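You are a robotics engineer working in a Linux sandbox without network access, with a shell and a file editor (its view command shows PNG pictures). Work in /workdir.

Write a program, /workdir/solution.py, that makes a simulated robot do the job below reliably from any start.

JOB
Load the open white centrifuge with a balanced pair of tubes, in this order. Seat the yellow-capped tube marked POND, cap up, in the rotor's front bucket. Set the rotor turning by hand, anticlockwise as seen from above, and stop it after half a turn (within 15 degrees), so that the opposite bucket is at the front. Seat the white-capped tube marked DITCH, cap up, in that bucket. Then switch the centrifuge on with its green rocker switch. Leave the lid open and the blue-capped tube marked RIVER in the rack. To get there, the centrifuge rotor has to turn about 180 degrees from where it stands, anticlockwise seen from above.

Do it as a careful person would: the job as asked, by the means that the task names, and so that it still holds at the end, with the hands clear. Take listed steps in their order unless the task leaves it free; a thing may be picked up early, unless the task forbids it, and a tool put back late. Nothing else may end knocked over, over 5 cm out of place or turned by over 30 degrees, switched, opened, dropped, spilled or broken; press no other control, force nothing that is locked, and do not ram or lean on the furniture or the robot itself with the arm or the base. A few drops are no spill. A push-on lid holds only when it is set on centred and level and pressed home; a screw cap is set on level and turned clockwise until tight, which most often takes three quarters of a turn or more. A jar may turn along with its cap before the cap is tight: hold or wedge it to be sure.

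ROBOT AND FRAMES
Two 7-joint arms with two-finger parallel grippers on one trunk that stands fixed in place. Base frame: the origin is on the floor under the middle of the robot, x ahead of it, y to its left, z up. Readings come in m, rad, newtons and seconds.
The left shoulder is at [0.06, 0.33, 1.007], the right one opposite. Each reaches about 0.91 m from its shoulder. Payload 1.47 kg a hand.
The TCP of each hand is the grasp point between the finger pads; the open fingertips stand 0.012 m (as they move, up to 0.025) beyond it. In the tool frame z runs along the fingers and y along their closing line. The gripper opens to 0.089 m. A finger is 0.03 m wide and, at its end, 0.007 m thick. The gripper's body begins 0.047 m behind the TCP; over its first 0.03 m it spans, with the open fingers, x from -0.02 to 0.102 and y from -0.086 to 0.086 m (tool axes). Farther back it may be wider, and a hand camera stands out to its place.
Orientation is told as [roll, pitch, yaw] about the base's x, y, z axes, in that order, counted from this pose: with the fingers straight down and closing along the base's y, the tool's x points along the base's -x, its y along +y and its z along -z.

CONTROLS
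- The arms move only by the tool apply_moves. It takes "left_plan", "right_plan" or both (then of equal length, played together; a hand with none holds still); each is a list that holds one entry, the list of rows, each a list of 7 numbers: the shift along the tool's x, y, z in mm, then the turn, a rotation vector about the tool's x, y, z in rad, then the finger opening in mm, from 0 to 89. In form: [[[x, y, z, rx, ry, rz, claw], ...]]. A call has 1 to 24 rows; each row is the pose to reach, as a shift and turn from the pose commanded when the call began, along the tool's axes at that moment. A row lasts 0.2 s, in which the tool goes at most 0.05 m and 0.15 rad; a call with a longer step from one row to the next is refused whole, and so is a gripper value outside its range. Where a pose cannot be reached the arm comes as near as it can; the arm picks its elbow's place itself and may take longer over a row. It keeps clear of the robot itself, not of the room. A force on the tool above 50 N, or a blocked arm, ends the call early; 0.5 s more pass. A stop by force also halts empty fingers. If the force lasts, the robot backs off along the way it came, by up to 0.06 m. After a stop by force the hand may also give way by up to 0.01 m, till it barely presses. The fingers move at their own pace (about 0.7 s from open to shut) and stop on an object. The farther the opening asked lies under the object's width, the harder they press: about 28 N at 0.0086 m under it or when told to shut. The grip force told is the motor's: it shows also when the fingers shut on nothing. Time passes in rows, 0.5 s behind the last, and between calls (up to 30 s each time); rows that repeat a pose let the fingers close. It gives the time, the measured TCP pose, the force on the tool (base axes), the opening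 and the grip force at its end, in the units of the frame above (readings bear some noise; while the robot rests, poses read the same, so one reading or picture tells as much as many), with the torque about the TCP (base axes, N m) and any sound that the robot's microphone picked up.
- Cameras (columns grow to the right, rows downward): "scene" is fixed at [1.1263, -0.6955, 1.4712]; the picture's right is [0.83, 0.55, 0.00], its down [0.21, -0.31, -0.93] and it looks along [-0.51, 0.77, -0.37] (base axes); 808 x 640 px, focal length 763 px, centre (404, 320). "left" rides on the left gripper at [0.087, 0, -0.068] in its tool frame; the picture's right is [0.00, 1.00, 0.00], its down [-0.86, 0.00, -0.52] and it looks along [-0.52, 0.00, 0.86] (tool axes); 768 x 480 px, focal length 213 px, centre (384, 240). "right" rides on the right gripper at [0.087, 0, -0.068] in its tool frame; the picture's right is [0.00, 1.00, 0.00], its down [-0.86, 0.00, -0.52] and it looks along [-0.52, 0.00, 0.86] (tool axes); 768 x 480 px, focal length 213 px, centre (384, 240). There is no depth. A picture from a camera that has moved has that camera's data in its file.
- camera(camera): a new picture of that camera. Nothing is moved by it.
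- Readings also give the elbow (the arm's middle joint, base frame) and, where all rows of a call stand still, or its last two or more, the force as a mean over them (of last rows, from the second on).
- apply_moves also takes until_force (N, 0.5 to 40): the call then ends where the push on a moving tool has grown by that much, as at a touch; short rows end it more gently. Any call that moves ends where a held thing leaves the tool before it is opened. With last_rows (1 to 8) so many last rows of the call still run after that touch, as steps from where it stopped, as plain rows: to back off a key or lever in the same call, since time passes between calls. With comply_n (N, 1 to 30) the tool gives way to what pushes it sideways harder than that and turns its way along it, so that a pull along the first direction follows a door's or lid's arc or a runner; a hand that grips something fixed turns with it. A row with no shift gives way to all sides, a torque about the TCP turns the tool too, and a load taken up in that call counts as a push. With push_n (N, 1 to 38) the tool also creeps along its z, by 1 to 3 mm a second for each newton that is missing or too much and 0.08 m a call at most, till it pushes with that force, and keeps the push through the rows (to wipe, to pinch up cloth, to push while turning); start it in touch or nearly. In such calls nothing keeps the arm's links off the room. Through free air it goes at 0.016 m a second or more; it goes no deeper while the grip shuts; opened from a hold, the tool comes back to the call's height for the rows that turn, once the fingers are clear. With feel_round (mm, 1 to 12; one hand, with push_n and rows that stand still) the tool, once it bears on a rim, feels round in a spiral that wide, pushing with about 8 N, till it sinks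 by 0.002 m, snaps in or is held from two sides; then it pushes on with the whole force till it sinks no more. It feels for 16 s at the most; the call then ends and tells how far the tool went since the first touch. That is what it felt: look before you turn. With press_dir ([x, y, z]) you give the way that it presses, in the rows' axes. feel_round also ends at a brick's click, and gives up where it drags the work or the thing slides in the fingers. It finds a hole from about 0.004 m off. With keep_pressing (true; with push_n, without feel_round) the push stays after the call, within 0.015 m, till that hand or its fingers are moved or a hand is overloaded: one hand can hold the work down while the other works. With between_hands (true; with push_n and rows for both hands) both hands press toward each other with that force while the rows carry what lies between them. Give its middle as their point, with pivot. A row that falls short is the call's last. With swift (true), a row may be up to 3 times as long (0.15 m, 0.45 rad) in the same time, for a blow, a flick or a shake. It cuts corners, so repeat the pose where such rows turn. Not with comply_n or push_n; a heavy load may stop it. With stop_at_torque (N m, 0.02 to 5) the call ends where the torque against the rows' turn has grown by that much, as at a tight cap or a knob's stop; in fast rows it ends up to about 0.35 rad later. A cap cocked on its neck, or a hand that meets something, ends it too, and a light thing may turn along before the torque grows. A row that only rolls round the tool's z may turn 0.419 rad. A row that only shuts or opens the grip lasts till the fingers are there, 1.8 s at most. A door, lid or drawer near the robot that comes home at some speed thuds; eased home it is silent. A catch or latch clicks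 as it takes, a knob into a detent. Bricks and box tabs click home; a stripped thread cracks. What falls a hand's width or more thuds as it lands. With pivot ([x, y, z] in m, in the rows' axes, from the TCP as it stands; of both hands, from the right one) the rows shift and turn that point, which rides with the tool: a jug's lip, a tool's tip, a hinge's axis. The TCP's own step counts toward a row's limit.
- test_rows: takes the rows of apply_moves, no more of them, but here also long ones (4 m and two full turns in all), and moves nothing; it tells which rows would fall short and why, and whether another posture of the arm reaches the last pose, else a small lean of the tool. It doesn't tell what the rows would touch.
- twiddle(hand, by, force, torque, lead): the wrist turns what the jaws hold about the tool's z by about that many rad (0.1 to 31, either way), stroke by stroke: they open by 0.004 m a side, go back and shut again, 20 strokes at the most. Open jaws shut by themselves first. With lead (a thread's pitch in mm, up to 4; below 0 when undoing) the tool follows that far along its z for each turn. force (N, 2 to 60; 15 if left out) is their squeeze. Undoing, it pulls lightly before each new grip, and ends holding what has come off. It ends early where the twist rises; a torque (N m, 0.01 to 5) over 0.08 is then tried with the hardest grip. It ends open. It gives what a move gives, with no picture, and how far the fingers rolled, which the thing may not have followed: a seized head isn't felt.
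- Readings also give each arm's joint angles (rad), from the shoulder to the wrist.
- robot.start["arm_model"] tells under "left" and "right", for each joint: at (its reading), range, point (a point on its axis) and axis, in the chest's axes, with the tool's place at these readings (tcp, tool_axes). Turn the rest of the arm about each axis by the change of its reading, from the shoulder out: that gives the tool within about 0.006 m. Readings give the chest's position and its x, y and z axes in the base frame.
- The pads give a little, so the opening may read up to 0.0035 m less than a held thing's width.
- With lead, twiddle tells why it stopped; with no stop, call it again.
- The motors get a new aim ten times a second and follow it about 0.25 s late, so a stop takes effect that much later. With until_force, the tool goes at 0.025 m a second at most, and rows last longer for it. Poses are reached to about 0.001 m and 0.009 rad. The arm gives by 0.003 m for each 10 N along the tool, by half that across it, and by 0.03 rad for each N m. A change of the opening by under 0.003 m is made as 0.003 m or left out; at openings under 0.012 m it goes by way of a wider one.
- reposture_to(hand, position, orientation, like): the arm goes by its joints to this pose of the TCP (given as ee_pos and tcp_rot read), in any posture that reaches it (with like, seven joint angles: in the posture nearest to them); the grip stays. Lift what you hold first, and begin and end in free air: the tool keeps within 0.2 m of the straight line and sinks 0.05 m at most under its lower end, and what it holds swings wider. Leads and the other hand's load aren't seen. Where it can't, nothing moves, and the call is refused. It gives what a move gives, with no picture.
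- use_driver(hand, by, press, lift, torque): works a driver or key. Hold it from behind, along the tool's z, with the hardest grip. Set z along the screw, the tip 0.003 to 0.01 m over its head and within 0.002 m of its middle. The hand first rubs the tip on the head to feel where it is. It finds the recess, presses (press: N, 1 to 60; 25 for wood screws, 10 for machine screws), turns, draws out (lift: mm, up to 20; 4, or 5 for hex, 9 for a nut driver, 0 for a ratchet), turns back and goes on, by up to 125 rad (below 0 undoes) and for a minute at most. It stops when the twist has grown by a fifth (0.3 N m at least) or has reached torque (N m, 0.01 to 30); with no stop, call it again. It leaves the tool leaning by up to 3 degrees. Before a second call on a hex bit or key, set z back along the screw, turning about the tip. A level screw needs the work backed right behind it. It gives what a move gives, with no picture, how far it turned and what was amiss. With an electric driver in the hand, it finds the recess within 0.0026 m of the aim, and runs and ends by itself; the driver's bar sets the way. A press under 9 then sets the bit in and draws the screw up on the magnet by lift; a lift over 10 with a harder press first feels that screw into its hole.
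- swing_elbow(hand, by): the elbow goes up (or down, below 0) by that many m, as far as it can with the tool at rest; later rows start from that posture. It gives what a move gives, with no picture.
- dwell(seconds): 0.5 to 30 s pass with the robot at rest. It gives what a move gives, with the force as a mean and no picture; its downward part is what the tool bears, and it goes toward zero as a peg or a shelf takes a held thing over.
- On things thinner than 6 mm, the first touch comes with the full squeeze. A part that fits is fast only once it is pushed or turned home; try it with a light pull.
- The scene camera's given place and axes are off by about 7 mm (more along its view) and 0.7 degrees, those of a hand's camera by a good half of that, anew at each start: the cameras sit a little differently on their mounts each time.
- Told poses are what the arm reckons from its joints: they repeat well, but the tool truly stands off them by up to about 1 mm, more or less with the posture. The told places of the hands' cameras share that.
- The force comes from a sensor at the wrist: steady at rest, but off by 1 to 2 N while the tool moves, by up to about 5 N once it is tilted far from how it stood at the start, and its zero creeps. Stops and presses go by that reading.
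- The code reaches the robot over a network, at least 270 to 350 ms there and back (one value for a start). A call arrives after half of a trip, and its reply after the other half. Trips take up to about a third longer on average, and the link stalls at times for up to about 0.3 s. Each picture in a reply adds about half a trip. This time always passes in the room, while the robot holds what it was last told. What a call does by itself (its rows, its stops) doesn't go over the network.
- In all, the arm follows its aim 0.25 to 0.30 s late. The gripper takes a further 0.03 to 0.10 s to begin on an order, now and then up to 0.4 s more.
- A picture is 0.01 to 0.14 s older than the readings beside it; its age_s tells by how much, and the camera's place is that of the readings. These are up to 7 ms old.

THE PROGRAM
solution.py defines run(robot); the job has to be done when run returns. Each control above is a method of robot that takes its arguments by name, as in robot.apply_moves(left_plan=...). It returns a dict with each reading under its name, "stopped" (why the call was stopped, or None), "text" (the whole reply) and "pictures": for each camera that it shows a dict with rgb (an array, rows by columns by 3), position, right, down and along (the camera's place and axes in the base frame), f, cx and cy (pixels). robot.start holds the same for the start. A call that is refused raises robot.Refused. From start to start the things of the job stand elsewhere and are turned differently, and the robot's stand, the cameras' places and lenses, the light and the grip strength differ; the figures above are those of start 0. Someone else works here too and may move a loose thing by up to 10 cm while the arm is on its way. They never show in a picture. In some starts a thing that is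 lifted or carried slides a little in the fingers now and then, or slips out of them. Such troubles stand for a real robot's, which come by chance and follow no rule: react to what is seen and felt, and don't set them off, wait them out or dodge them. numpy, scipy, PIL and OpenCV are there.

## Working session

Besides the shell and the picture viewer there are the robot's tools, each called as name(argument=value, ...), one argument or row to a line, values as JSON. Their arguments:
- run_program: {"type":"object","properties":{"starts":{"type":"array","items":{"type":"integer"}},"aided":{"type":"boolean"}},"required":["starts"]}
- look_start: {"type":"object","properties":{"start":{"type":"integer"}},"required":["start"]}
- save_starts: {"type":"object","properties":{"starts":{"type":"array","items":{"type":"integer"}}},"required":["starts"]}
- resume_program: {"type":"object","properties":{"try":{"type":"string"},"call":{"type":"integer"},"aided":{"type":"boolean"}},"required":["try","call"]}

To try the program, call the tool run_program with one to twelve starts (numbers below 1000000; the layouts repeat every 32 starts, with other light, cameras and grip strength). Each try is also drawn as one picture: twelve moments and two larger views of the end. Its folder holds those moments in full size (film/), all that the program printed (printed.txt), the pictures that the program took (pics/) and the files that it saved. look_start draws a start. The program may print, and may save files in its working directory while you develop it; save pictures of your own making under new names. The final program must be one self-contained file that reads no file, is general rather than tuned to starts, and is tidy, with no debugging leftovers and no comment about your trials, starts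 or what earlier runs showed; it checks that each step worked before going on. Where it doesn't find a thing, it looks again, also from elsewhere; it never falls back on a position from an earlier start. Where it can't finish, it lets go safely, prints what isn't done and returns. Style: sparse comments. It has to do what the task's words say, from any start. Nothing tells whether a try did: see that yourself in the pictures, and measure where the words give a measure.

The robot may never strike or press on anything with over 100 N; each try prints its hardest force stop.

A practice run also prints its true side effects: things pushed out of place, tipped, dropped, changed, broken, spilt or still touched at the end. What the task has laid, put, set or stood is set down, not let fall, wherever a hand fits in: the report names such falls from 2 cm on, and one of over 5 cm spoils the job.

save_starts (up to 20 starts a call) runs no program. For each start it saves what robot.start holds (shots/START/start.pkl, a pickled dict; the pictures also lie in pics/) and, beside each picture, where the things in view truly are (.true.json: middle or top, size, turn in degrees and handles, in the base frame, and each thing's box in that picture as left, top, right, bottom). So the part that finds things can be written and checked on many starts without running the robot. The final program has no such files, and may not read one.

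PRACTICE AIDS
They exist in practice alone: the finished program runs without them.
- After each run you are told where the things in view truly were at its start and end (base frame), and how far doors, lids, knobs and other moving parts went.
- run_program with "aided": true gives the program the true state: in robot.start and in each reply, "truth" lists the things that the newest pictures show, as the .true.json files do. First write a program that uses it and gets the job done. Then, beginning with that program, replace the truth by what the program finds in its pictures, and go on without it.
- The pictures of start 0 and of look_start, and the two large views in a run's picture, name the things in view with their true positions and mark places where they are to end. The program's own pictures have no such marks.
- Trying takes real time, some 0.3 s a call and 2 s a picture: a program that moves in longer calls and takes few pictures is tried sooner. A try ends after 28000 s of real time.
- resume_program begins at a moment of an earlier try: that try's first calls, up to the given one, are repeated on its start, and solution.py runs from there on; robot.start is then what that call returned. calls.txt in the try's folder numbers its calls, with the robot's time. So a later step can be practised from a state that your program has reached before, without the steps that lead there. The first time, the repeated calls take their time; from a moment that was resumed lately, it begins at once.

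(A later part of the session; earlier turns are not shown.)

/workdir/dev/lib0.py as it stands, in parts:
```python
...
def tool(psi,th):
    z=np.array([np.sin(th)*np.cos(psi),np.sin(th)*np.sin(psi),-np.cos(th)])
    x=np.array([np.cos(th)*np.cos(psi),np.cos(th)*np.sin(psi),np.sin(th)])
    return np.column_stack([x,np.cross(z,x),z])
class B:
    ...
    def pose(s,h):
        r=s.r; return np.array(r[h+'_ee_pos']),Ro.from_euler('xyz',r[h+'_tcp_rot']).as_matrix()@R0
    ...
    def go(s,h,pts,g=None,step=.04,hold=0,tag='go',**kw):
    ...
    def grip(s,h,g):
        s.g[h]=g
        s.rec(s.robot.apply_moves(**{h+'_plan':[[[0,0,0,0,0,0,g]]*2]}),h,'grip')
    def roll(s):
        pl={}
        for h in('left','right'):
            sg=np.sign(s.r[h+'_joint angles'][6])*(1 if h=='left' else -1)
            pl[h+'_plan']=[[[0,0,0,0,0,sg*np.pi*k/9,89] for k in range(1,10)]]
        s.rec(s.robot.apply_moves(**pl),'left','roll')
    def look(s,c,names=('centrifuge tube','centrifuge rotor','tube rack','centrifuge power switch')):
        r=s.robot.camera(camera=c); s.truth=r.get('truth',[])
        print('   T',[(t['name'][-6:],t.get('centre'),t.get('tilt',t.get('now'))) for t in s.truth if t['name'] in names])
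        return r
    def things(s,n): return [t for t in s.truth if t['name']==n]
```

run_program(
  starts=[1,2,3,4,6,8],
  aided=true,
)

```text
start 1: the program ran to its end; ended at 61 s after 31 calls; force stops 0; side effects: none; picture: runs/007_start1/film.png
truly, at the start (base frame, m): centrifuge tube middle [0.649, -0.109, 0.973], turned -90.0 degrees; centrifuge rotor middle [0.84, 0.22, 1.041], turned to 0.0 degrees (shut 0.0, open 180.0); centrifuge tube middle [0.649, -0.193, 0.973], turned -90.0 degrees; centrifuge power switch middle [0.576, 0.055, 0.975], turned to -7.0 degrees (shut -7.0, open 7.0); centrifuge stop button middle [0.568, 0.13, 0.968], slid to -0.0 (shut 0.0, open 0.004); centrifuge start button middle [0.568, 0.19, 0.968], slid to -0.0 (shut 0.0, open 0.004); centrifuge time dial middle [0.562, 0.29, 0.972], turned to 0.0 degrees (shut 0.0, open 180.0); photometer read button middle [0.635, -0.53, 0.961], slid to -0.0 (shut 0.0, open 0.004); photometer power switch middle [0.646, -0.62, 0.97], turned to 7.0 degrees (shut -7.0, open 7.0); photometer zero button middle [0.635, -0.46, 0.961], slid to -0.0 (shut 0.0, open 0.004); cuvette middle [0.59, -0.746, 0.939], turned -90.0 degrees; cuvette middle [0.59, -0.782, 0.939], turned -90.0 degrees; centrifuge speed dial middle [0.57, 0.38, 0.978], turned to 0.0 degrees (shut 0.0, open 180.0); cuvette middle [0.59, -0.818, 0.939], turned -90.0 degrees; cuvette rack middle [0.59, -0.8, 0.921], turned -90.0 degrees; photometer wavelength dial middle [0.643, -0.355, 0.975], turned to 0.0 degrees (shut 0.0, open 240.0)
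truly, at the end (base frame, m): centrifuge tube middle [0.647, -0.109, 0.973], turned -91.0 degrees; centrifuge rotor middle [0.84, 0.22, 1.041], turned to 0.0 degrees (shut 0.0, open 180.0); centrifuge tube middle [0.649, -0.192, 0.973], turned -87.0 degrees; centrifuge power switch middle [0.576, 0.055, 0.975], turned to -7.0 degrees (shut -7.0, open 7.0); centrifuge tube middle [0.649, -0.067, 0.973], turned -90.0 degrees; tube rack middle [0.649, -0.13, 0.935], turned -90.0 degrees; photometer wavelength dial middle [0.643, -0.355, 0.975], turned to 0.0 degrees (shut 0.0, open 240.0); photometer lid middle [0.802, -0.401, 1.049], turned to -0.0 degrees (shut 0.0, open 100.0); photometer zero button middle [0.635, -0.46, 0.961], slid to -0.0 (shut 0.0, open 0.004); centrifuge stop button middle [0.568, 0.13, 0.968], slid to -0.0 (shut 0.0, open 0.004); centrifuge start button middle [0.568, 0.19, 0.968], slid to -0.0 (shut 0.0, open 0.004); centrifuge time dial middle [0.562, 0.29, 0.972], turned to 0.0 degrees (shut 0.0, open 180.0); tip box lid middle [0.95, -0.13, 0.962], turned -95.0 degrees; photometer read button middle [0.635, -0.53, 0.961], slid to -0.0 (shut 0.0, open 0.004); pipette tip box middle [0.95, -0.13, 0.936], turned -95.0 degrees; spectrophotometer middle [0.78, -0.48, 0.99], turned -90.0 degrees
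truly, parts that move: centrifuge rotor turns from 0 (shut) to 180 (open) degrees: 0 at the start, 0 to 0 on the way, 0 at the end; centrifuge power switch turns from -7 (shut) to 7 (open) degrees: -7 at the start, -7 to -7 on the way, -7 at the end; centrifuge stop button slides from 0 (shut) to 4 (open) mm: -0 at the start, -0 to -0 on the way, -0 at the end; centrifuge start button slides from 0 (shut) to 4 (open) mm: -0 at the start, -0 to -0 on the way, -0 at the end; centrifuge time dial turns from 0 (shut) to 180 (open) degrees: 0 at the start, 0 to 0 on the way, 0 at the end; photometer read button slides from 0 (shut) to 4 (open) mm: -0 at the start, -0 to -0 on the way, -0 at the end; photometer power switch turns from -7 (shut) to 7 (open) degrees: 7 at the start, 7 to 7 on the way, 7 at the end; photometer zero button slides from 0 (shut) to 4 (open) mm: -0 at the start, -0 to -0 on the way, -0 at the end
6, 0.055, 0.975], -7.0), ('e tube', [0.649, -0.067, 0.973], 0), ('e rack', [0.649, -0.13, 0.935], 0)]
go 29.2 right None [0.6393, -0.1095, 1.0093] F [0.1, -0.3, -0.2] w 0.016 28.6 {}
grip 30.8 right None [0.6393, -0.1093, 1.0094] F [0.4, -0.4, 0.3] w 0.0336 0.1 {}
go 32.5 right None [0.6191, -0.1091, 1.1084] F [0.2, 0.0, 0.2] w 0.0336 0.2 {}
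   T [('e tube', [0.647, -0.109, 0.973], 0), (' rotor', [0.84, 0.22, 1.041], 0.0), ('e tube', [0.649, -0.193, 0.973], 0), ('switch', [0.576, 0.055, 0.975], -7.0), ('e tube', [0.649, -0.067, 0.973], 0), ('e rack', [0.649, -0.13, 0.935], 0)]
go 34.8 right None [0.6184, -0.1919, 1.0794] F [0.2, 0.0, 0.3] w 0.0336 0.2 {}
   T [('e tube', [0.647, -0.109, 0.973], 0), (' rotor', [0.84, 0.22, 1.041], 0.0), ('e tube', [0.649, -0.193, 0.973], 0), ('switch', [0.576, 0.055, 0.975], -7.0), ('e rack', [0.649, -0.13, 0.935], 0), ('e tube', [0.649, -0.067, 0.973], 0)]
go 37.5 right None [0.6393, -0.1926, 1.008] F [-0.1, 0.1, 0.2] w 0.0336 0.0 {}
grip 39.3 right None [0.639, -0.1929, 1.0079] F [0.1, 0.0, 0.3] w 0.016 27.8 {}
go 41.6 right None [0.6393, -0.1934, 1.1097] F [0.1, -0.1, 0.1] w 0.016 27.9 {}
   T [('e tube', [0.647, -0.109, 0.973], 0), (' rotor', [0.84, 0.22, 1.041], 0.0), ('e tube', [0.65, -0.193, 1.076], 1), ('switch', [0.576, 0.055, 0.975], -7.0), ('e tube', [0.649, -0.067, 0.973], 0), ('e rack', [0.649, -0.13, 0.935], 0)]
go 45.1 right None [0.619, -0.0927, 1.2092] F [0.3, 0.3, -0.1] w 0.016 27.9 {}
   T [('e tube', [0.647, -0.109, 0.973], 0), (' rotor', [0.84, 0.22, 1.041], 0.0), ('e tube', [0.63, -0.093, 1.176], 1), ('switch', [0.576, 0.055, 0.975], -7.0), ('e tube', [0.649, -0.067, 0.973], 0), ('e rack', [0.649, -0.13, 0.935], 0)]
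go 51.7 right None [0.6389, -0.194, 1.0789] F [0.3, 0.2, 0.2] w 0.016 28.1 {}
   T [('e tube', [0.647, -0.109, 0.973], 0), (' rotor', [0.84, 0.22, 1.041], 0.0), ('e tube', [0.649, -0.194, 1.046], 2), ('switch', [0.576, 0.055, 0.975], -7.0), ('e rack', [0.649, -0.13, 0.935], 0), ('e tube', [0.649, -0.067, 0.973], 0)]
go 56.3 right None [0.6395, -0.1926, 1.0088] F [0.2, -0.2, 0.0] w 0.016 28.1 {}
grip 57.8 right None [0.6394, -0.1927, 1.0089] F [-0.1, -0.1, 0.2] w 0.0336 0.1 {}
go 59.8 right None [0.6198, -0.1923, 1.109] F [0.1, -0.1, -0.1] w 0.0336 0.1 {}
   T [('e tube', [0.647, -0.109, 0.973], 0), (' rotor', [0.84, 0.22, 1.041], 0.0), ('e tube', [0.649, -0.192, 0.973], 1), ('switch', [0.576, 0.055, 0.975], -7.0), ('e tube', [0.649, -0.067, 0.973], 0), ('e rack', [0.649, -0.13, 0.935], 0)]

start 2: the program ran to its end; ended at 55 s after 31 calls; force stops 0; side effects: none; picture: runs/007_start2/film.png
truly, at the start (base frame, m): centrifuge tube middle [0.598, -0.109, 0.973], turned -90.0 degrees; centrifuge rotor middle [0.89, 0.22, 1.041], turned to 0.0 degrees (shut 0.0, open 180.0); centrifuge tube middle [0.598, -0.193, 0.973], turned -90.0 degrees; centrifuge back bucket top [1.0, 0.22, 1.02], turned -90.0 degrees; centrifuge power switch middle [0.626, 0.055, 0.975], turned to -7.0 degrees (shut -7.0, open 7.0); centrifuge tube middle [0.598, -0.067, 0.973], turned -90.0 degrees; centrifuge stop button middle [0.618, 0.13, 0.968], slid to -0.0 (shut 0.0, open 0.004); tube rack middle [0.598, -0.13, 0.935], turned -90.0 degrees; centrifuge start button middle [0.618, 0.19, 0.968], slid to -0.0 (shut 0.0, open 0.004); centrifuge time dial middle [0.612, 0.29, 0.972], turned to 0.0 degrees (shut 0.0, open 180.0); centrifuge speed dial middle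 [0.62, 0.38, 0.978], turned to 0.0 degrees (shut 0.0, open 180.0)
truly, at the end (base frame, m): centrifuge tube middle [0.665, -0.109, 0.948], turned -95.0 degrees; centrifuge rotor middle [0.89, 0.22, 1.041], turned to 0.0 degrees (shut 0.0, open 180.0); centrifuge tube middle [0.597, -0.193, 0.973], turned -85.0 degrees; centrifuge back bucket top [1.0, 0.22, 1.02], turned -90.0 degrees; centrifuge power switch middle [0.626, 0.055, 0.975], turned to -7.0 degrees (shut -7.0, open 7.0); centrifuge tube middle [0.598, -0.067, 0.973], turned -90.0 degrees; tube rack middle [0.598, -0.13, 0.935], turned -90.0 degrees; photometer wavelength dial middle [0.693, -0.355, 0.975], turned to 0.0 degrees (shut 0.0, open 240.0); photometer zero button middle [0.685, -0.46, 0.961], slid to -0.0 (shut 0.0, open 0.004); centrifuge stop button middle [0.618, 0.13, 0.968], slid to -0.0 (shut 0.0, open 0.004); photometer lid middle [0.852, -0.401, 1.049], turned to -0.0 degrees (shut 0.0, open 100.0); centrifuge start button middle [0.618, 0.19, 0.968], slid to -0.0 (shut 0.0, open 0.004); centrifuge time dial middle [0.612, 0.29, 0.972], turned to 0.0 degrees (shut 0.0, open 180.0); photometer read button middle [0.685, -0.53, 0.961], slid to -0.0 (shut 0.0, open 0.004); centrifuge speed dial middle [0.62, 0.38, 0.978], turned to 0.0 degrees (shut 0.0, open 180.0); spectrophotometer middle [0.83, -0.48, 0.99], turned -90.0 degrees
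truly, parts that move: centrifuge rotor turns from 0 (shut) to 180 (open) degrees: 0 at the start, 0 to 0 on the way, 0 at the end; centrifuge power switch turns from -7 (shut) to 7 (open) degrees: -7 at the start, -7 to -7 on the way, -7 at the end; centrifuge stop button slides from 0 (shut) to 4 (open) mm: -0 at the start, -0 to -0 on the way, -0 at the end; centrifuge start button slides from 0 (shut) to 4 (open) mm: -0 at the start, -0 to -0 on the way, -0 at the end; centrifuge time dial turns from 0 (shut) to 180 (open) degrees: 0 at the start, 0 to 0 on the way, 0 at the end; centrifuge speed dial turns from 0 (shut) to 180 (open) degrees: 0 at the start, 0 to 0 on the way, 0 at the end; photometer wavelength dial turns from 0 (shut) to 240 (open) degrees: 0 at the start, 0 to 0 on the way, 0 at the end; photometer zero button slides from 0 (shut) to 4 (open) mm: -0 at the start, -0 to -0 on the way, -0 at the end
t hand)': "the force on the tool changed by as much as was asked; the commanded pose now lies on the row's line, as far along as the tool got"}
grip 26.9 right None [0.5881, -0.1091, 1.055] F [-0.4, -0.6, 0.4] w 0.0336 0.1 {}
go 28.6 right None [0.5678, -0.1095, 1.1083] F [-0.7, -0.3, 0.1] w 0.0336 0.0 {}
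   T [('e tube', [0.665, -0.109, 0.948], 121), (' rotor', [0.89, 0.22, 1.041], 0.0), ('e tube', [0.598, -0.193, 0.973], 0), ('switch', [0.626, 0.055, 0.975], -7.0), ('e tube', [0.598, -0.067, 0.973], 0), ('e rack', [0.598, -0.13, 0.935], 0)]
go 30.6 right None [0.5687, -0.1932, 1.0803] F [-0.4, -0.3, -0.2] w 0.0336 0.0 {}
   T [('e tube', [0.665, -0.109, 0.948], 121), (' rotor', [0.89, 0.22, 1.041], 0.0), ('e tube', [0.598, -0.193, 0.973], 0), ('switch', [0.626, 0.055, 0.975], -7.0), ('e rack', [0.598, -0.13, 0.935], 0), ('e tube', [0.598, -0.067, 0.973], 0)]
go 33.3 right None [0.5885, -0.1929, 1.008] F [-0.3, -0.5, 0.0] w 0.0336 0.1 {}
grip 35.0 right None [0.5883, -0.1929, 1.0079] F [-0.5, -0.6, -0.1] w 0.0159 28.3 {}
go 37.3 right None [0.5876, -0.1935, 1.1092] F [-0.2, -0.4, -0.1] w 0.0159 28.1 {}
   T [('e tube', [0.665, -0.109, 0.948], 121), (' rotor', [0.89, 0.22, 1.041], 0.0), ('e tube', [0.597, -0.193, 1.074], 1), ('switch', [0.626, 0.055, 0.975], -7.0), ('e tube', [0.598, -0.067, 0.973], 0), ('e rack', [0.598, -0.13, 0.935], 0)]
go 40.5 right None [0.5692, -0.0927, 1.2092] F [-0.4, -0.9, 0.1] w 0.0159 27.9 {}
   T [('e tube', [0.665, -0.109, 0.948], 121), (' rotor', [0.89, 0.22, 1.041], 0.0), ('e tube', [0.579, -0.092, 1.174], 1), ('switch', [0.626, 0.055, 0.975], -7.0), ('e tube', [0.598, -0.067, 0.973], 0), ('e rack', [0.598, -0.13, 0.935], 0)]
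go 46.3 right None [0.5874, -0.1928, 1.0785] F [-0.3, -0.3, 0.0] w 0.0159 27.4 {}
   T [('e tube', [0.665, -0.109, 0.948], 121), (' rotor', [0.89, 0.22, 1.041], 0.0), ('e tube', [0.597, -0.192, 1.044], 1), ('switch', [0.626, 0.055, 0.975], -7.0), ('e rack', [0.598, -0.13, 0.935], 0), ('e tube', [0.598, -0.067, 0.973], 0)]
go 50.5 right None [0.5886, -0.1928, 1.0089] F [-0.3, -0.5, -0.1] w 0.0159 28.5 {}
grip 52.2 right None [0.5884, -0.1929, 1.0089] F [-0.5, -0.7, 0.3] w 0.0336 0.0 {}
go 53.9 right None [0.5685, -0.1931, 1.1089] F [-0.5, -0.4, 0.1] w 0.0336 0.0 {}
   T [('e tube', [0.665, -0.109, 0.948], 121), (' rotor', [0.89, 0.22, 1.041], 0.0), ('e tube', [0.597, -0.193, 0.973], 0), ('switch', [0.626, 0.055, 0.975], -7.0), ('e tube', [0.598, -0.067, 0.973], 0), ('e rack', [0.598, -0.13, 0.935], 0)]

start 3: the program ran to its end; ended at 57 s after 31 calls; force stops 0; side effects: none; picture: runs/007_start3/film.png
truly, at the start (base frame, m): centrifuge tube middle [0.59, -0.101, 0.973], turned -90.0 degrees; centrifuge rotor middle [0.84, 0.27, 1.041], turned to 0.0 degrees (shut 0.0, open 180.0); centrifuge tube middle [0.59, -0.185, 0.973], turned -90.0 degrees; centrifuge power switch middle [0.576, 0.105, 0.975], turned to -7.0 degrees (shut -7.0, open 7.0); centrifuge start button middle [0.568, 0.24, 0.968], slid to -0.0 (shut 0.0, open 0.004); centrifuge stop button middle [0.568, 0.18, 0.968], slid to -0.0 (shut 0.0, open 0.004); centrifuge time dial middle [0.562, 0.34, 0.972], turned to 0.0 degrees (shut 0.0, open 180.0); centrifuge tube middle [0.59, -0.059, 0.973], turned -90.0 degrees; centrifuge speed dial middle [0.57, 0.43, 0.978], turned to 0.0 degrees (shut 0.0, open 180.0); tube rack middle [0.59, -0.122, 0.935], turned -90.0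 degrees
truly, at the end (base frame, m): centrifuge tube middle [0.589, -0.101, 0.973], turned -90.0 degrees; centrifuge rotor middle [0.84, 0.27, 1.041], turned to 0.0 degrees (shut 0.0, open 180.0); centrifuge tube middle [0.589, -0.185, 0.973], turned -90.0 degrees; centrifuge power switch middle [0.576, 0.105, 0.975], turned to -7.0 degrees (shut -7.0, open 7.0); centrifuge tube middle [0.59, -0.059, 0.973], turned -90.0 degrees; tube rack middle [0.59, -0.122, 0.935], turned -90.0 degrees; photometer wavelength dial middle [0.643, -0.305, 0.975], turned to 0.0 degrees (shut 0.0, open 240.0); photometer zero button middle [0.635, -0.41, 0.961], slid to -0.0 (shut 0.0, open 0.004); photometer lid middle [0.802, -0.351, 1.049], turned to -0.0 degrees (shut 0.0, open 100.0); photometer read button middle [0.635, -0.48, 0.961], slid to -0.0 (shut 0.0, open 0.004); centrifuge start button middle [0.568, 0.24, 0.968], slid to -0.0 (shut 0.0, open 0.004); centrifuge stop button middle [0.568, 0.18, 0.968], slid to -0.0 (shut 0.0, open 0.004); spectrophotometer middle [0.78, -0.43, 0.99], turned -90.0 degrees; centrifuge time dial middle [0.562, 0.34, 0.972], turned to 0.0 degrees (shut 0.0, open 180.0); photometer power switch middle [0.646, -0.57, 0.97], turned to 7.0 degrees (shut -7.0, open 7.0); centrifuge speed dial middle [0.57, 0.43, 0.978], turned to 0.0 degrees (shut 0.0, open 180.0)
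truly, parts that move: centrifuge rotor turns from 0 (shut) to 180 (open) degrees: 0 at the start, 0 to 0 on the way, 0 at the end; centrifuge power switch turns from -7 (shut) to 7 (open) degrees: -7 at the start, -7 to -7 on the way, -7 at the end; centrifuge start button slides from 0 (shut) to 4 (open) mm: -0 at the start, -0 to -0 on the way, -0 at the end; centrifuge stop button slides from 0 (shut) to 4 (open) mm: -0 at the start, -0 to -0 on the way, -0 at the end; centrifuge time dial turns from 0 (shut) to 180 (open) degrees: 0 at the start, 0 to 0 on the way, 0 at the end; centrifuge speed dial turns from 0 (shut) to 180 (open) degrees: 0 at the start, 0 to 0 on the way, 0 at the end; photometer wavelength dial turns from 0 (shut) to 240 (open) degrees: 0 at the start, 0 to 0 on the way, 0 at the end; photometer zero button slides from 0 (shut) to 4 (open) mm: -0 at the start, -0 to -0 on the way, -0 at the end
0.105, 0.975], -7.0), ('e tube', [0.59, -0.059, 0.973], 0), ('e rack', [0.59, -0.122, 0.935], 0)]
go 27.7 right None [0.5798, -0.1014, 1.0087] F [0.5, -0.4, 0.5] w 0.0192 27.9 {}
grip 29.2 right None [0.5797, -0.1014, 1.0087] F [0.5, -0.3, 0.2] w 0.0344 0.2 {}
go 31.0 right None [0.5605, -0.1008, 1.109] F [0.4, -0.6, 0.3] w 0.0344 0.1 {}
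   T [('e tube', [0.589, -0.101, 0.973], 0), (' rotor', [0.84, 0.27, 1.041], 0.0), ('e tube', [0.59, -0.185, 0.973], 0), ('switch', [0.576, 0.105, 0.975], -7.0), ('e tube', [0.59, -0.059, 0.973], 0), ('e rack', [0.59, -0.122, 0.935], 0)]
go 33.1 right None [0.5596, -0.1852, 1.0791] F [0.4, -0.5, 0.1] w 0.0344 0.0 {}
   T [('e tube', [0.589, -0.101, 0.973], 0), (' rotor', [0.84, 0.27, 1.041], 0.0), ('e tube', [0.59, -0.185, 0.973], 0), ('switch', [0.576, 0.105, 0.975], -7.0), ('e rack', [0.59, -0.122, 0.935], 0), ('e tube', [0.59, -0.059, 0.973], 0)]
go 35.9 right None [0.5804, -0.1845, 1.0089] F [0.2, -0.6, 0.4] w 0.0344 0.0 {}
grip 37.6 right None [0.5805, -0.185, 1.0088] F [0.4, -0.5, 0.2] w 0.0188 28.2 {}
go 40.0 right None [0.5798, -0.1855, 1.1091] F [0.4, -0.4, 0.1] w 0.0188 28.0 {}
   T [('e tube', [0.589, -0.101, 0.973], 0), (' rotor', [0.84, 0.27, 1.041], 0.0), ('e tube', [0.589, -0.184, 1.074], 0), ('switch', [0.576, 0.105, 0.975], -7.0), ('e tube', [0.59, -0.059, 0.973], 0), ('e rack', [0.59, -0.122, 0.935], 0)]
go 43.4 right None [0.5611, -0.0857, 1.2088] F [0.5, -0.8, -0.2] w 0.0188 28.0 {}
   T [('e tube', [0.589, -0.101, 0.973], 0), (' rotor', [0.84, 0.27, 1.041], 0.0), ('e tube', [0.57, -0.084, 1.174], 0), ('switch', [0.576, 0.105, 0.975], -7.0), ('e tube', [0.59, -0.059, 0.973], 0), ('e rack', [0.59, -0.122, 0.935], 0)]
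go 49.1 right None [0.5792, -0.1843, 1.0785] F [0.2, -0.6, 0.3] w 0.0188 27.3 {}
   T [('e tube', [0.589, -0.101, 0.973], 0), (' rotor', [0.84, 0.27, 1.041], 0.0), ('e tube', [0.589, -0.183, 1.043], 0), ('switch', [0.576, 0.105, 0.975], -7.0), ('e rack', [0.59, -0.122, 0.935], 0), ('e tube', [0.59, -0.059, 0.973], 0)]
go 53.4 right None [0.5798, -0.1857, 1.0094] F [0.5, -0.6, 0.5] w 0.0188 27.8 {}
grip 55.0 right None [0.5802, -0.1849, 1.0095] F [0.3, -0.6, 0.5] w 0.0344 0.0 {}
go 56.7 right None [0.5604, -0.1844, 1.1082] F [0.6, -0.6, 0.6] w 0.0344 0.0 {}
   T [('e tube', [0.589, -0.101, 0.973], 0), (' rotor', [0.84, 0.27, 1.041], 0.0), ('e tube', [0.589, -0.185, 0.973], 1), ('switch', [0.576, 0.105, 0.975], -7.0), ('e tube', [0.59, -0.059, 0.973], 0), ('e rack', [0.59, -0.122, 0.935], 0)]

start 4: the program ran to its end; ended at 57 s after 31 calls; force stops 0; side effects: none; picture: runs/007_start4/film.png
truly, at the start (base frame, m): centrifuge tube middle [0.769, -0.059, 0.973], turned -90.0 degrees; centrifuge rotor middle [0.84, 0.27, 1.041], turned to 0.0 degrees (shut 0.0, open 180.0); centrifuge tube middle [0.769, -0.143, 0.973], turned -90.0 degrees; centrifuge back bucket top [0.95, 0.27, 1.02], turned -90.0 degrees; centrifuge power switch middle [0.576, 0.105, 0.975], turned to -7.0 degrees (shut -7.0, open 7.0); photometer read button middle [0.635, -0.48, 0.961], slid to -0.0 (shut 0.0, open 0.004); centrifuge stop button middle [0.568, 0.18, 0.968], slid to -0.0 (shut 0.0, open 0.004)
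truly, at the end (base frame, m): centrifuge tube middle [0.769, -0.06, 0.973], turned -90.0 degrees; centrifuge rotor middle [0.84, 0.27, 1.041], turned to 0.0 degrees (shut 0.0, open 180.0); centrifuge tube middle [0.768, -0.144, 0.973], turned -82.0 degrees; centrifuge back bucket top [0.95, 0.27, 1.02], turned -90.0 degrees; centrifuge power switch middle [0.576, 0.105, 0.975], turned to -7.0 degrees (shut -7.0, open 7.0); centrifuge tube middle [0.769, -0.017, 0.973], turned -90.0 degrees; tube rack middle [0.769, -0.08, 0.935], turned -90.0 degrees; photometer lid middle [0.802, -0.351, 1.049], turned to -0.0 degrees (shut 0.0, open 100.0); photometer wavelength dial middle [0.643, -0.305, 0.975], turned to 0.0 degrees (shut 0.0, open 240.0); tip box lid middle [0.95, -0.08, 0.962], turned -95.0 degrees; pipette tip box middle [0.95, -0.08, 0.936], turned -95.0 degrees; photometer zero button middle [0.635, -0.41, 0.961], slid to -0.0 (shut 0.0, open 0.004); spectrophotometer middle [0.78, -0.43, 0.99], turned -90.0 degrees; photometer read button middle [0.635, -0.48, 0.961], slid to -0.0 (shut 0.0, open 0.004); centrifuge stop button middle [0.568, 0.18, 0.968], slid to -0.0 (shut 0.0, open 0.004); centrifuge start button middle [0.568, 0.24, 0.968], slid to -0.0 (shut 0.0, open 0.004)
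truly, parts that move: centrifuge rotor turns from 0 (shut) to 180 (open) degrees: 0 at the start, 0 to 0 on the way, 0 at the end; centrifuge power switch turns from -7 (shut) to 7 (open) degrees: -7 at the start, -7 to -7 on the way, -7 at the end; photometer read button slides from 0 (shut) to 4 (open) mm: -0 at the start, -0 to -0 on the way, -0 at the end; centrifuge stop button slides from 0 (shut) to 4 (open) mm: -0 at the start, -0 to -0 on the way, -0 at the end; photometer wavelength dial turns from 0 (shut) to 240 (open) degrees: 0 at the start, 0 to 0 on the way, 0 at the end; photometer lid turns from 0 (shut) to 100 (open) degrees: -0 at the start, -0 to -0 on the way, -0 at the end; photometer zero button slides from 0 (shut) to 4 (open) mm: -0 at the start, -0 to -0 on the way, -0 at the end; centrifuge start button slides from 0 (shut) to 4 (open) mm: -0 at the start, -0 to -0 on the way, -0 at the end
5], -7.0), ('e tube', [0.769, -0.017, 0.973], 0), ('e rack', [0.769, -0.08, 0.935], 0)]
go 28.6 right None [0.7589, -0.0595, 1.0092] F [-0.4, 0.4, -0.3] w 0.0195 28.2 {}
grip 30.2 right None [0.7589, -0.0596, 1.0092] F [-0.3, 0.3, -0.2] w 0.0341 0.0 {}
go 31.9 right None [0.739, -0.0587, 1.1086] F [-0.2, 0.2, -0.6] w 0.0341 0.0 {}
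   T [('e tube', [0.769, -0.06, 0.973], 0), (' rotor', [0.84, 0.27, 1.041], 0.0), ('e tube', [0.769, -0.143, 0.973], 0), ('switch', [0.576, 0.105, 0.975], -7.0), ('e tube', [0.769, -0.017, 0.973], 0), ('e rack', [0.769, -0.08, 0.935], 0)]
go 34.0 right None [0.7399, -0.143, 1.0791] F [-0.3, 0.3, -0.4] w 0.0341 0.1 {}
   T [('e tube', [0.769, -0.06, 0.973], 0), (' rotor', [0.84, 0.27, 1.041], 0.0), ('e tube', [0.769, -0.143, 0.973], 0), ('switch', [0.576, 0.105, 0.975], -7.0), ('e rack', [0.769, -0.08, 0.935], 0), ('e tube', [0.769, -0.017, 0.973], 0)]
go 36.6 right None [0.7588, -0.1432, 1.0079] F [-0.4, -0.2, -0.6] w 0.0341 0.1 {}
grip 38.1 right None [0.7586, -0.1431, 1.0081] F [-0.3, 0.1, -0.3] w 0.0189 28.2 {}
go 40.4 right None [0.7596, -0.1428, 1.1093] F [-0.2, 0.3, -0.5] w 0.0161 28.0 {}
   T [('e tube', [0.769, -0.06, 0.973], 0), (' rotor', [0.84, 0.27, 1.041], 0.0), ('e tube', [0.77, -0.144, 1.076], 2), ('switch', [0.576, 0.105, 0.975], -7.0), ('e tube', [0.769, -0.017, 0.973], 0), ('e rack', [0.769, -0.08, 0.935], 0)]
go 43.6 right None [0.7401, -0.0429, 1.2084] F [0.0, 0.3, -0.3] w 0.0161 27.7 {}
   T [('e tube', [0.769, -0.06, 0.973], 0), (' rotor', [0.84, 0.27, 1.041], 0.0), ('e tube', [0.751, -0.044, 1.174], 2), ('switch', [0.576, 0.105, 0.975], -7.0), ('e tube', [0.769, -0.017, 0.973], 0), ('e rack', [0.769, -0.08, 0.935], 0)]
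go 49.2 right None [0.7578, -0.1421, 1.0776] F [-0.1, 0.3, -0.5] w 0.0161 27.8 {}
   T [('e tube', [0.769, -0.06, 0.973], 0), (' rotor', [0.84, 0.27, 1.041], 0.0), ('e tube', [0.769, -0.143, 1.044], 2), ('switch', [0.576, 0.105, 0.975], -7.0), ('e rack', [0.769, -0.08, 0.935], 0), ('e tube', [0.769, -0.017, 0.973], 0)]
go 53.3 right None [0.76, -0.1438, 1.0091] F [-0.3, 0.1, -0.3] w 0.0161 28.0 {}
grip 54.8 right None [0.76, -0.1437, 1.0094] F [-0.1, -0.1, -0.3] w 0.0335 0.1 {}
go 56.7 right None [0.7383, -0.1427, 1.1093] F [-0.5, 0.1, -0.4] w 0.0335 0.0 {}
   T [('e tube', [0.769, -0.06, 0.973], 0), (' rotor', [0.84, 0.27, 1.041], 0.0), ('e tube', [0.769, -0.144, 0.973], 1), ('switch', [0.576, 0.105, 0.975], -7.0), ('e tube', [0.769, -0.017, 0.973], 0), ('e rack', [0.769, -0.08, 0.935], 0)]

start 6: the program ran to its end; ended at 57 s after 31 calls; force stops 0; side effects: none; picture: runs/007_start6/film.png
truly, at the start (base frame, m): centrifuge tube middle [0.628, -0.159, 0.973], turned -90.0 degrees; centrifuge rotor middle [0.84, 0.17, 1.041], turned to 0.0 degrees (shut 0.0, open 180.0); centrifuge tube middle [0.628, -0.243, 0.973], turned -90.0 degrees; centrifuge power switch middle [0.576, 0.005, 0.975], turned to -7.0 degrees (shut -7.0, open 7.0); centrifuge tube middle [0.628, -0.117, 0.973], turned -90.0 degrees; tube rack middle [0.628, -0.18, 0.935], turned -90.0 degrees; centrifuge stop button middle [0.568, 0.08, 0.968], slid to -0.0 (shut 0.0, open 0.004); centrifuge start button middle [0.568, 0.14, 0.968], slid to -0.0 (shut 0.0, open 0.004); centrifuge time dial middle [0.562, 0.24, 0.972], turned to 0.0 degrees (shut 0.0, open 180.0)
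truly, at the end (base frame, m): centrifuge tube middle [0.625, -0.159, 0.973], turned -83.0 degrees; centrifuge rotor middle [0.84, 0.17, 1.041], turned to 0.0 degrees (shut 0.0, open 180.0); centrifuge tube middle [0.625, -0.243, 0.973], turned -91.0 degrees; centrifuge power switch middle [0.576, 0.005, 0.975], turned to -7.0 degrees (shut -7.0, open 7.0); centrifuge tube middle [0.627, -0.117, 0.973], turned -91.0 degrees; tube rack middle [0.626, -0.18, 0.935], turned -91.0 degrees; photometer wavelength dial middle [0.643, -0.405, 0.975], turned to 0.0 degrees (shut 0.0, open 240.0); photometer lid middle [0.802, -0.451, 1.049], turned to -0.0 degrees (shut 0.0, open 100.0); photometer zero button middle [0.635, -0.51, 0.961], slid to -0.0 (shut 0.0, open 0.004); centrifuge stop button middle [0.568, 0.08, 0.968], slid to -0.0 (shut 0.0, open 0.004); photometer read button middle [0.635, -0.58, 0.961], slid to -0.0 (shut 0.0, open 0.004); tip box lid middle [0.95, -0.18, 0.962], turned -95.0 degrees; spectrophotometer middle [0.78, -0.53, 0.99], turned -90.0 degrees; pipette tip box middle [0.95, -0.18, 0.936], turned -95.0 degrees; centrifuge start button middle [0.568, 0.14, 0.968], slid to -0.0 (shut 0.0, open 0.004); centrifuge time dial middle [0.562, 0.24, 0.972], turned to 0.0 degrees (shut 0.0, open 180.0)
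truly, parts that move: centrifuge rotor turns from 0 (shut) to 180 (open) degrees: 0 at the start, 0 to 0 on the way, 0 at the end; centrifuge power switch turns from -7 (shut) to 7 (open) degrees: -7 at the start, -7 to -7 on the way, -7 at the end; centrifuge stop button slides from 0 (shut) to 4 (open) mm: -0 at the start, -0 to -0 on the way, -0 at the end; centrifuge start button slides from 0 (shut) to 4 (open) mm: -0 at the start, -0 to -0 on the way, -0 at the end; centrifuge time dial turns from 0 (shut) to 180 (open) degrees: 0 at the start, 0 to 0 on the way, 0 at the end; photometer wavelength dial turns from 0 (shut) to 240 (open) degrees: 0 at the start, 0 to 0 on the way, 0 at the end; photometer lid turns from 0 (shut) to 100 (open) degrees: -0 at the start, -0 to -0 on the way, -0 at the end; photometer zero button slides from 0 (shut) to 4 (open) mm: -0 at the start, -0 to -0 on the way, -0 at the end
5], -7.0), ('e tube', [0.628, -0.117, 0.973], 0), ('e rack', [0.628, -0.18, 0.935], 0)]
go 27.4 right None [0.6181, -0.1591, 1.0088] F [0.3, -0.1, -0.4] w 0.016 27.8 {}
grip 28.9 right None [0.6182, -0.1592, 1.0088] F [0.3, 0.0, -0.4] w 0.0336 0.0 {}
go 30.6 right None [0.5978, -0.1588, 1.1088] F [0.3, -0.3, -0.2] w 0.0336 0.0 {}
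   T [('e tube', [0.626, -0.159, 0.973], 0), (' rotor', [0.84, 0.17, 1.041], 0.0), ('e tube', [0.628, -0.243, 0.973], 0), ('switch', [0.576, 0.005, 0.975], -7.0), ('e tube', [0.628, -0.117, 0.973], 0), ('e rack', [0.628, -0.18, 0.935], 0)]
go 32.7 right None [0.5989, -0.2435, 1.0792] F [0.3, 0.4, 0.0] w 0.0336 0.0 {}
   T [('e tube', [0.626, -0.159, 0.973], 0), (' rotor', [0.84, 0.17, 1.041], 0.0), ('e tube', [0.628, -0.243, 0.973], 0), ('switch', [0.576, 0.005, 0.975], -7.0), ('e rack', [0.628, -0.18, 0.935], 0), ('e tube', [0.628, -0.117, 0.973], 0)]
go 35.4 right None [0.6191, -0.2426, 1.009] F [0.3, 0.3, 0.0] w 0.0336 0.0 {}
grip 37.1 right None [0.6187, -0.2428, 1.0083] F [0.1, 0.2, -0.1] w 0.0188 27.6 {}
go 39.4 right None [0.6173, -0.2431, 1.1093] F [0.0, 0.0, -0.3] w 0.0188 28.1 {}
   T [('e tube', [0.626, -0.159, 0.973], 0), (' rotor', [0.84, 0.17, 1.041], 0.0), ('e tube', [0.626, -0.243, 1.074], 0), ('switch', [0.576, 0.005, 0.975], -7.0), ('e tube', [0.628, -0.117, 0.973], 0), ('e rack', [0.628, -0.18, 0.935], 0)]
go 42.8 right None [0.5985, -0.1437, 1.2094] F [0.2, -0.1, -0.2] w 0.0188 27.8 {}
   T [('e tube', [0.626, -0.159, 0.973], 0), (' rotor', [0.84, 0.17, 1.041], 0.0), ('e tube', [0.607, -0.143, 1.174], 0), ('switch', [0.576, 0.005, 0.975], -7.0), ('e tube', [0.628, -0.117, 0.973], 0), ('e rack', [0.628, -0.18, 0.935], 0)]
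go 48.4 right None [0.6177, -0.2419, 1.0783] F [-0.1, 0.1, -0.4] w 0.0188 27.8 {}
   T [('e tube', [0.626, -0.159, 0.973], 0), (' rotor', [0.84, 0.17, 1.041], 0.0), ('e tube', [0.627, -0.242, 1.043], 0), ('switch', [0.576, 0.005, 0.975], -7.0), ('e rack', [0.628, -0.18, 0.935], 0), ('e tube', [0.628, -0.117, 0.973], 0)]
go 52.7 right None [0.6188, -0.2436, 1.0094] F [-0.1, 0.3, -0.1] w 0.016 27.6 {}
grip 54.2 right None [0.6186, -0.2438, 1.0091] F [-0.1, 0.1, 0.0] w 0.0336 0.0 {}
go 56.1 right None [0.5973, -0.2432, 1.1081] F [-0.1, 0.3, 0.0] w 0.0336 0.0 {}
   T [('e tube', [0.625, -0.159, 0.973], 0), (' rotor', [0.84, 0.17, 1.041], 0.0), ('e tube', [0.625, -0.243, 0.973], 0), ('switch', [0.576, 0.005, 0.975], -7.0), ('e tube', [0.627, -0.117, 0.973], 0), ('e rack', [0.626, -0.18, 0.935], 0)]

start 8: the program ran to its end; ended at 56 s after 31 calls; force stops 0; side effects: none; picture: runs/007_start8/film.png
truly, at the start (base frame, m): centrifuge tube middle [0.777, -0.109, 0.973], turned -90.0 degrees; centrifuge rotor middle [0.84, 0.22, 1.041], turned to 0.0 degrees (shut 0.0, open 180.0); centrifuge tube middle [0.777, -0.193, 0.973], turned -90.0 degrees; centrifuge power switch middle [0.576, 0.055, 0.975], turned to -7.0 degrees (shut -7.0, open 7.0); centrifuge stop button middle [0.568, 0.13, 0.968], slid to -0.0 (shut 0.0, open 0.004); centrifuge start button middle [0.568, 0.19, 0.968], slid to -0.0 (shut 0.0, open 0.004); centrifuge time dial middle [0.562, 0.29, 0.972], turned to 0.0 degrees (shut 0.0, open 180.0); centrifuge speed dial middle [0.57, 0.38, 0.978], turned to 0.0 degrees (shut 0.0, open 180.0)
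truly, at the end (base frame, m): centrifuge tube middle [0.777, -0.109, 0.973], turned -90.0 degrees; centrifuge rotor middle [0.84, 0.22, 1.041], turned to 0.0 degrees (shut 0.0, open 180.0); centrifuge tube middle [0.777, -0.193, 0.973], turned -87.0 degrees; centrifuge power switch middle [0.576, 0.055, 0.975], turned to -7.0 degrees (shut -7.0, open 7.0); centrifuge tube middle [0.777, -0.067, 0.973], turned -90.0 degrees; tube rack middle [0.777, -0.13, 0.935], turned -90.0 degrees; photometer lid middle [0.802, -0.401, 1.049], turned to -0.0 degrees (shut 0.0, open 100.0); photometer wavelength dial middle [0.643, -0.355, 0.975], turned to 0.0 degrees (shut 0.0, open 240.0); tip box lid middle [0.95, -0.13, 0.962], turned -95.0 degrees; pipette tip box middle [0.95, -0.13, 0.936], turned -95.0 degrees; centrifuge stop button middle [0.568, 0.13, 0.968], slid to -0.0 (shut 0.0, open 0.004); centrifuge start button middle [0.568, 0.19, 0.968], slid to -0.0 (shut 0.0, open 0.004); photometer zero button middle [0.635, -0.46, 0.961], slid to -0.0 (shut 0.0, open 0.004); spectrophotometer middle [0.78, -0.48, 0.99], turned -90.0 degrees; centrifuge time dial middle [0.562, 0.29, 0.972], turned to 0.0 degrees (shut 0.0, open 180.0); photometer read button middle [0.635, -0.53, 0.961], slid to -0.0 (shut 0.0, open 0.004)
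truly, parts that move: centrifuge rotor turns from 0 (shut) to 180 (open) degrees: 0 at the start, 0 to 0 on the way, 0 at the end; centrifuge power switch turns from -7 (shut) to 7 (open) degrees: -7 at the start, -7 to -7 on the way, -7 at the end; centrifuge stop button slides from 0 (shut) to 4 (open) mm: -0 at the start, -0 to -0 on the way, -0 at the end; centrifuge start button slides from 0 (shut) to 4 (open) mm: -0 at the start, -0 to -0 on the way, -0 at the end; centrifuge time dial turns from 0 (shut) to 180 (open) degrees: 0 at the start, 0 to 0 on the way, 0 at the end; centrifuge speed dial turns from 0 (shut) to 180 (open) degrees: 0 at the start, 0 to 0 on the way, 0 at the end; photometer lid turns from 0 (shut) to 100 (open) degrees: -0 at the start, -0 to -0 on the way, -0 at the end; photometer wavelength dial turns from 0 (shut) to 240 (open) degrees: 0 at the start, 0 to 0 on the way, 0 at the end
75], -7.0), ('e tube', [0.777, -0.067, 0.973], 0), ('e rack', [0.777, -0.13, 0.935], 0)]
go 26.3 right None [0.7676, -0.1093, 1.01] F [0.1, 0.1, 1.5] w 0.0196 27.8 {}
grip 27.7 right None [0.7678, -0.1091, 1.0089] F [-0.1, -0.2, 0.3] w 0.0337 0.1 {}
go 29.3 right None [0.7465, -0.1088, 1.1078] F [0.2, -0.3, -0.3] w 0.0337 0.1 {}
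   T [('e tube', [0.777, -0.109, 0.973], 0), (' rotor', [0.84, 0.22, 1.041], 0.0), ('e tube', [0.777, -0.193, 0.973], 0), ('switch', [0.576, 0.055, 0.975], -7.0), ('e tube', [0.777, -0.067, 0.973], 0), ('e rack', [0.777, -0.13, 0.935], 0)]
go 31.9 right None [0.7474, -0.1928, 1.0804] F [-0.5, -0.1, 0.1] w 0.0337 0.1 {}
   T [('e tube', [0.777, -0.109, 0.973], 0), (' rotor', [0.84, 0.22, 1.041], 0.0), ('e tube', [0.777, -0.193, 0.973], 0), ('switch', [0.576, 0.055, 0.975], -7.0), ('e rack', [0.777, -0.13, 0.935], 0), ('e tube', [0.777, -0.067, 0.973], 0)]
go 35.1 right None [0.7672, -0.1946, 1.0088] F [-0.4, -0.2, 0.1] w 0.0337 0.1 {}
grip 36.7 right None [0.7671, -0.1944, 1.0087] F [-0.3, -0.2, 0.1] w 0.016 28.3 {}
go 39.1 right None [0.7663, -0.1922, 1.1096] F [-0.4, -0.2, 0.2] w 0.016 27.9 {}
   T [('e tube', [0.777, -0.109, 0.973], 0), (' rotor', [0.84, 0.22, 1.041], 0.0), ('e tube', [0.778, -0.193, 1.075], 1), ('switch', [0.576, 0.055, 0.975], -7.0), ('e tube', [0.777, -0.067, 0.973], 0), ('e rack', [0.777, -0.13, 0.935], 0)]
go 42.3 right None [0.7487, -0.0939, 1.2086] F [-0.1, 0.0, 0.0] w 0.016 27.5 {}
   T [('e tube', [0.777, -0.109, 0.973], 0), (' rotor', [0.84, 0.22, 1.041], 0.0), ('e tube', [0.759, -0.094, 1.174], 2), ('switch', [0.576, 0.055, 0.975], -7.0), ('e tube', [0.777, -0.067, 0.973], 0), ('e rack', [0.777, -0.13, 0.935], 0)]
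go 47.7 right None [0.7663, -0.1925, 1.079] F [-0.6, 0.1, 0.2] w 0.016 28.0 {}
   T [('e tube', [0.777, -0.109, 0.973], 0), (' rotor', [0.84, 0.22, 1.041], 0.0), ('e tube', [0.777, -0.193, 1.044], 2), ('switch', [0.576, 0.055, 0.975], -7.0), ('e rack', [0.777, -0.13, 0.935], 0), ('e tube', [0.777, -0.067, 0.973], 0)]
go 51.9 right None [0.7677, -0.1935, 1.0088] F [-0.3, -0.1, 0.3] w 0.016 27.6 {}
grip 53.5 right None [0.7678, -0.1931, 1.0088] F [-0.3, -0.1, 0.3] w 0.0337 0.0 {}
go 55.1 right None [0.7465, -0.1929, 1.109] F [-0.1, 0.0, -0.5] w 0.0337 0.0 {}
   T [('e tube', [0.777, -0.109, 0.973], 0), (' rotor', [0.84, 0.22, 1.041], 0.0), ('e tube', [0.777, -0.193, 0.973], 0), ('switch', [0.576, 0.055, 0.975], -7.0), ('e tube', [0.777, -0.067, 0.973], 0), ('e rack', [0.777, -0.13, 0.935], 0)]
```

```bash
cd /workdir
cat > dev/show.sh <<'E'
sed -e "s/(' rotor'[^)]*), //; s/('switch'[^)]*), *//; s/the commanded pose.*got//; s/'e tube', //g; s/'e rack', /R/" $1/printed.txt | cut -c1-${2:-230}
E
sh dev/show.sh runs/007_start2 | sed -n 5,17p; echo; sh dev/show.sh runs/007_start1 | sed -n 7,14p;  grep -c "w 0.0 " runs/007_start*/printed.txt
```

```text
   T [([0.598, -0.109, 0.973], 0), ([0.598, -0.193, 0.973], 0), ([0.598, -0.067, 0.973], 0), (R[0.598, -0.13, 0.935], 0)]
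go 9.8 right None [0.5881, -0.1092, 1.0089] F [-0.4, -0.3, 0.0] w 0.0357 0.0 {}
grip 11.5 right None [0.5881, -0.1092, 1.0089] F [-0.4, -0.6, -0.1] w 0.0159 27.9 {}
go 13.8 right None [0.5877, -0.1086, 1.1089] F [-0.1, -0.3, -0.6] w 0.0159 28.2 {}
   T [([0.598, -0.108, 1.074], 2), ([0.598, -0.193, 0.973], 0), ([0.598, -0.067, 0.973], 0), (R[0.598, -0.13, 0.935], 0)]
go 16.9 right None [0.5677, -0.0087, 1.2088] F [-0.2, -0.7, -0.4] w 0.0159 27.5 {}
   T [([0.578, -0.009, 1.174], 1), ([0.598, -0.193, 0.973], 0), ([0.598, -0.067, 0.973], 0), (R[0.598, -0.13, 0.935], 0)]
go 22.5 right None [0.5882, -0.1093, 1.078] F [-0.6, -0.3, 0.0] w 0.0157 27.8 {}
   T [([0.599, -0.109, 1.041], 4), ([0.598, -0.193, 0.973], 0), ([0.598, -0.067, 0.973], 0), (R[0.598, -0.13, 0.935], 0)]
go 25.3 right stopped in row 7 (right hand): the force on the tool changed by as much as was asked; "}
grip 26.9 right None [0.5881, -0.1091, 1.055] F [-0.4, -0.6, 0.4] w 0.0336 0.1 {}
go 28.6 right None [0.5678, -0.1095, 1.1083] F [-0.7, -0.3, 0.1] w 0.0336 0.0 {}
   T [([0.665, -0.109, 0.948], 121), ([0.598, -0.193, 0.973], 0), ([0.598, -0.067, 0.973], 0), (R[0.598, -0.13, 0.935], 0)]

grip 13.1 right None [0.6392, -0.1097, 1.008] F [0.2, -0.1, 0.0] w 0.016 28.0 {}
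go 15.5 right None [0.6392, -0.1088, 1.109] F [0.2, 0.2, 0.0] w 0.016 28.0 {}
   T [([0.649, -0.108, 1.075], 2), ([0.649, -0.193, 0.973], 0), ([0.649, -0.067, 0.973], 0), (R[0.649, -0.13, 0.935], 0)]
go 18.9 right None [0.6198, -0.0086, 1.2087] F [0.0, -0.3, -0.1] w 0.016 28.1 {}
   T [([0.629, -0.008, 1.175], 2), ([0.649, -0.193, 0.973], 0), ([0.649, -0.067, 0.973], 0), (R[0.649, -0.13, 0.935], 0)]
go 24.8 right None [0.639, -0.1077, 1.0784] F [0.3, 0.0, 0.0] w 0.016 28.2 {}
   T [([0.648, -0.107, 1.044], 2), ([0.649, -0.193, 0.973], 0), ([0.649, -0.067, 0.973], 0), (R[0.649, -0.13, 0.935], 0)]
go 29.2 right None [0.6393, -0.1095, 1.0093] F [0.1, -0.3, -0.2] w 0.016 28.6 {}
runs/007_start1/printed.txt:0
runs/007_start2/printed.txt:0
runs/007_start3/printed.txt:0
runs/007_start4/printed.txt:0
runs/007_start6/printed.txt:0
runs/007_start8/printed.txt:0
```

```bash
cd /workdir
cat dev/lib0.py > solution.py; cat >> solution.py <<'E'
def run(robot):
    global print
    f_=open('log.txt','w'); import builtins
    def print(*a): builtins.print(*a,file=f_,flush=True)
    b=B(robot); Z=np.array([0,0,1.]); h='right'
    tubes=b.things('centrifuge tube'); psi=D(tubes[0]['yaw']+90)
    c0=np.mean([t['centre'] for t in tubes],0)
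    b.roll()
    R=tool(psi,D(55)); f=np.array([np.cos(psi),np.sin(psi),0]); l=np.cross(Z,f)
    def tubes():
        b.look(h); return [np.array(t['centre']) for t in b.things('centrifuge tube')]
    b.go(h,[(c0+.2*Z-.06*f,R)],36); ts=tubes()
    Y=ts[0]+.046*Z-.01*R[:,2]
    b.go(h,[(Y+.05*Z-.02*f,R)],36); ts=tubes()
    Y=ts[0]+.046*Z-.01*R[:,2]
    b.go(h,[(Y+.05*Z-.02*f,R),(Y+.02*Z-.02*f,R),(Y,R)],step=.02); b.grip(h,0)
    def rel():
        ts=tubes(); print('REL',b.r['t'],ts[0]-b.pose(h)[0],b.things('centrifuge tube')[0]['tilt'],b.r[h+'_grip_width'])
    rel()
    b.go(h,[(Y+.1*Z,R)],step=.015); rel()
    for i in range(4):
        b.go(h,[(Y+.2*Z,R),(Y+.2*Z+.1*l-.02*f,R),(Y+.12*Z-.08*f,R)],step=.025); rel()
E
```

```text
(no output)
```

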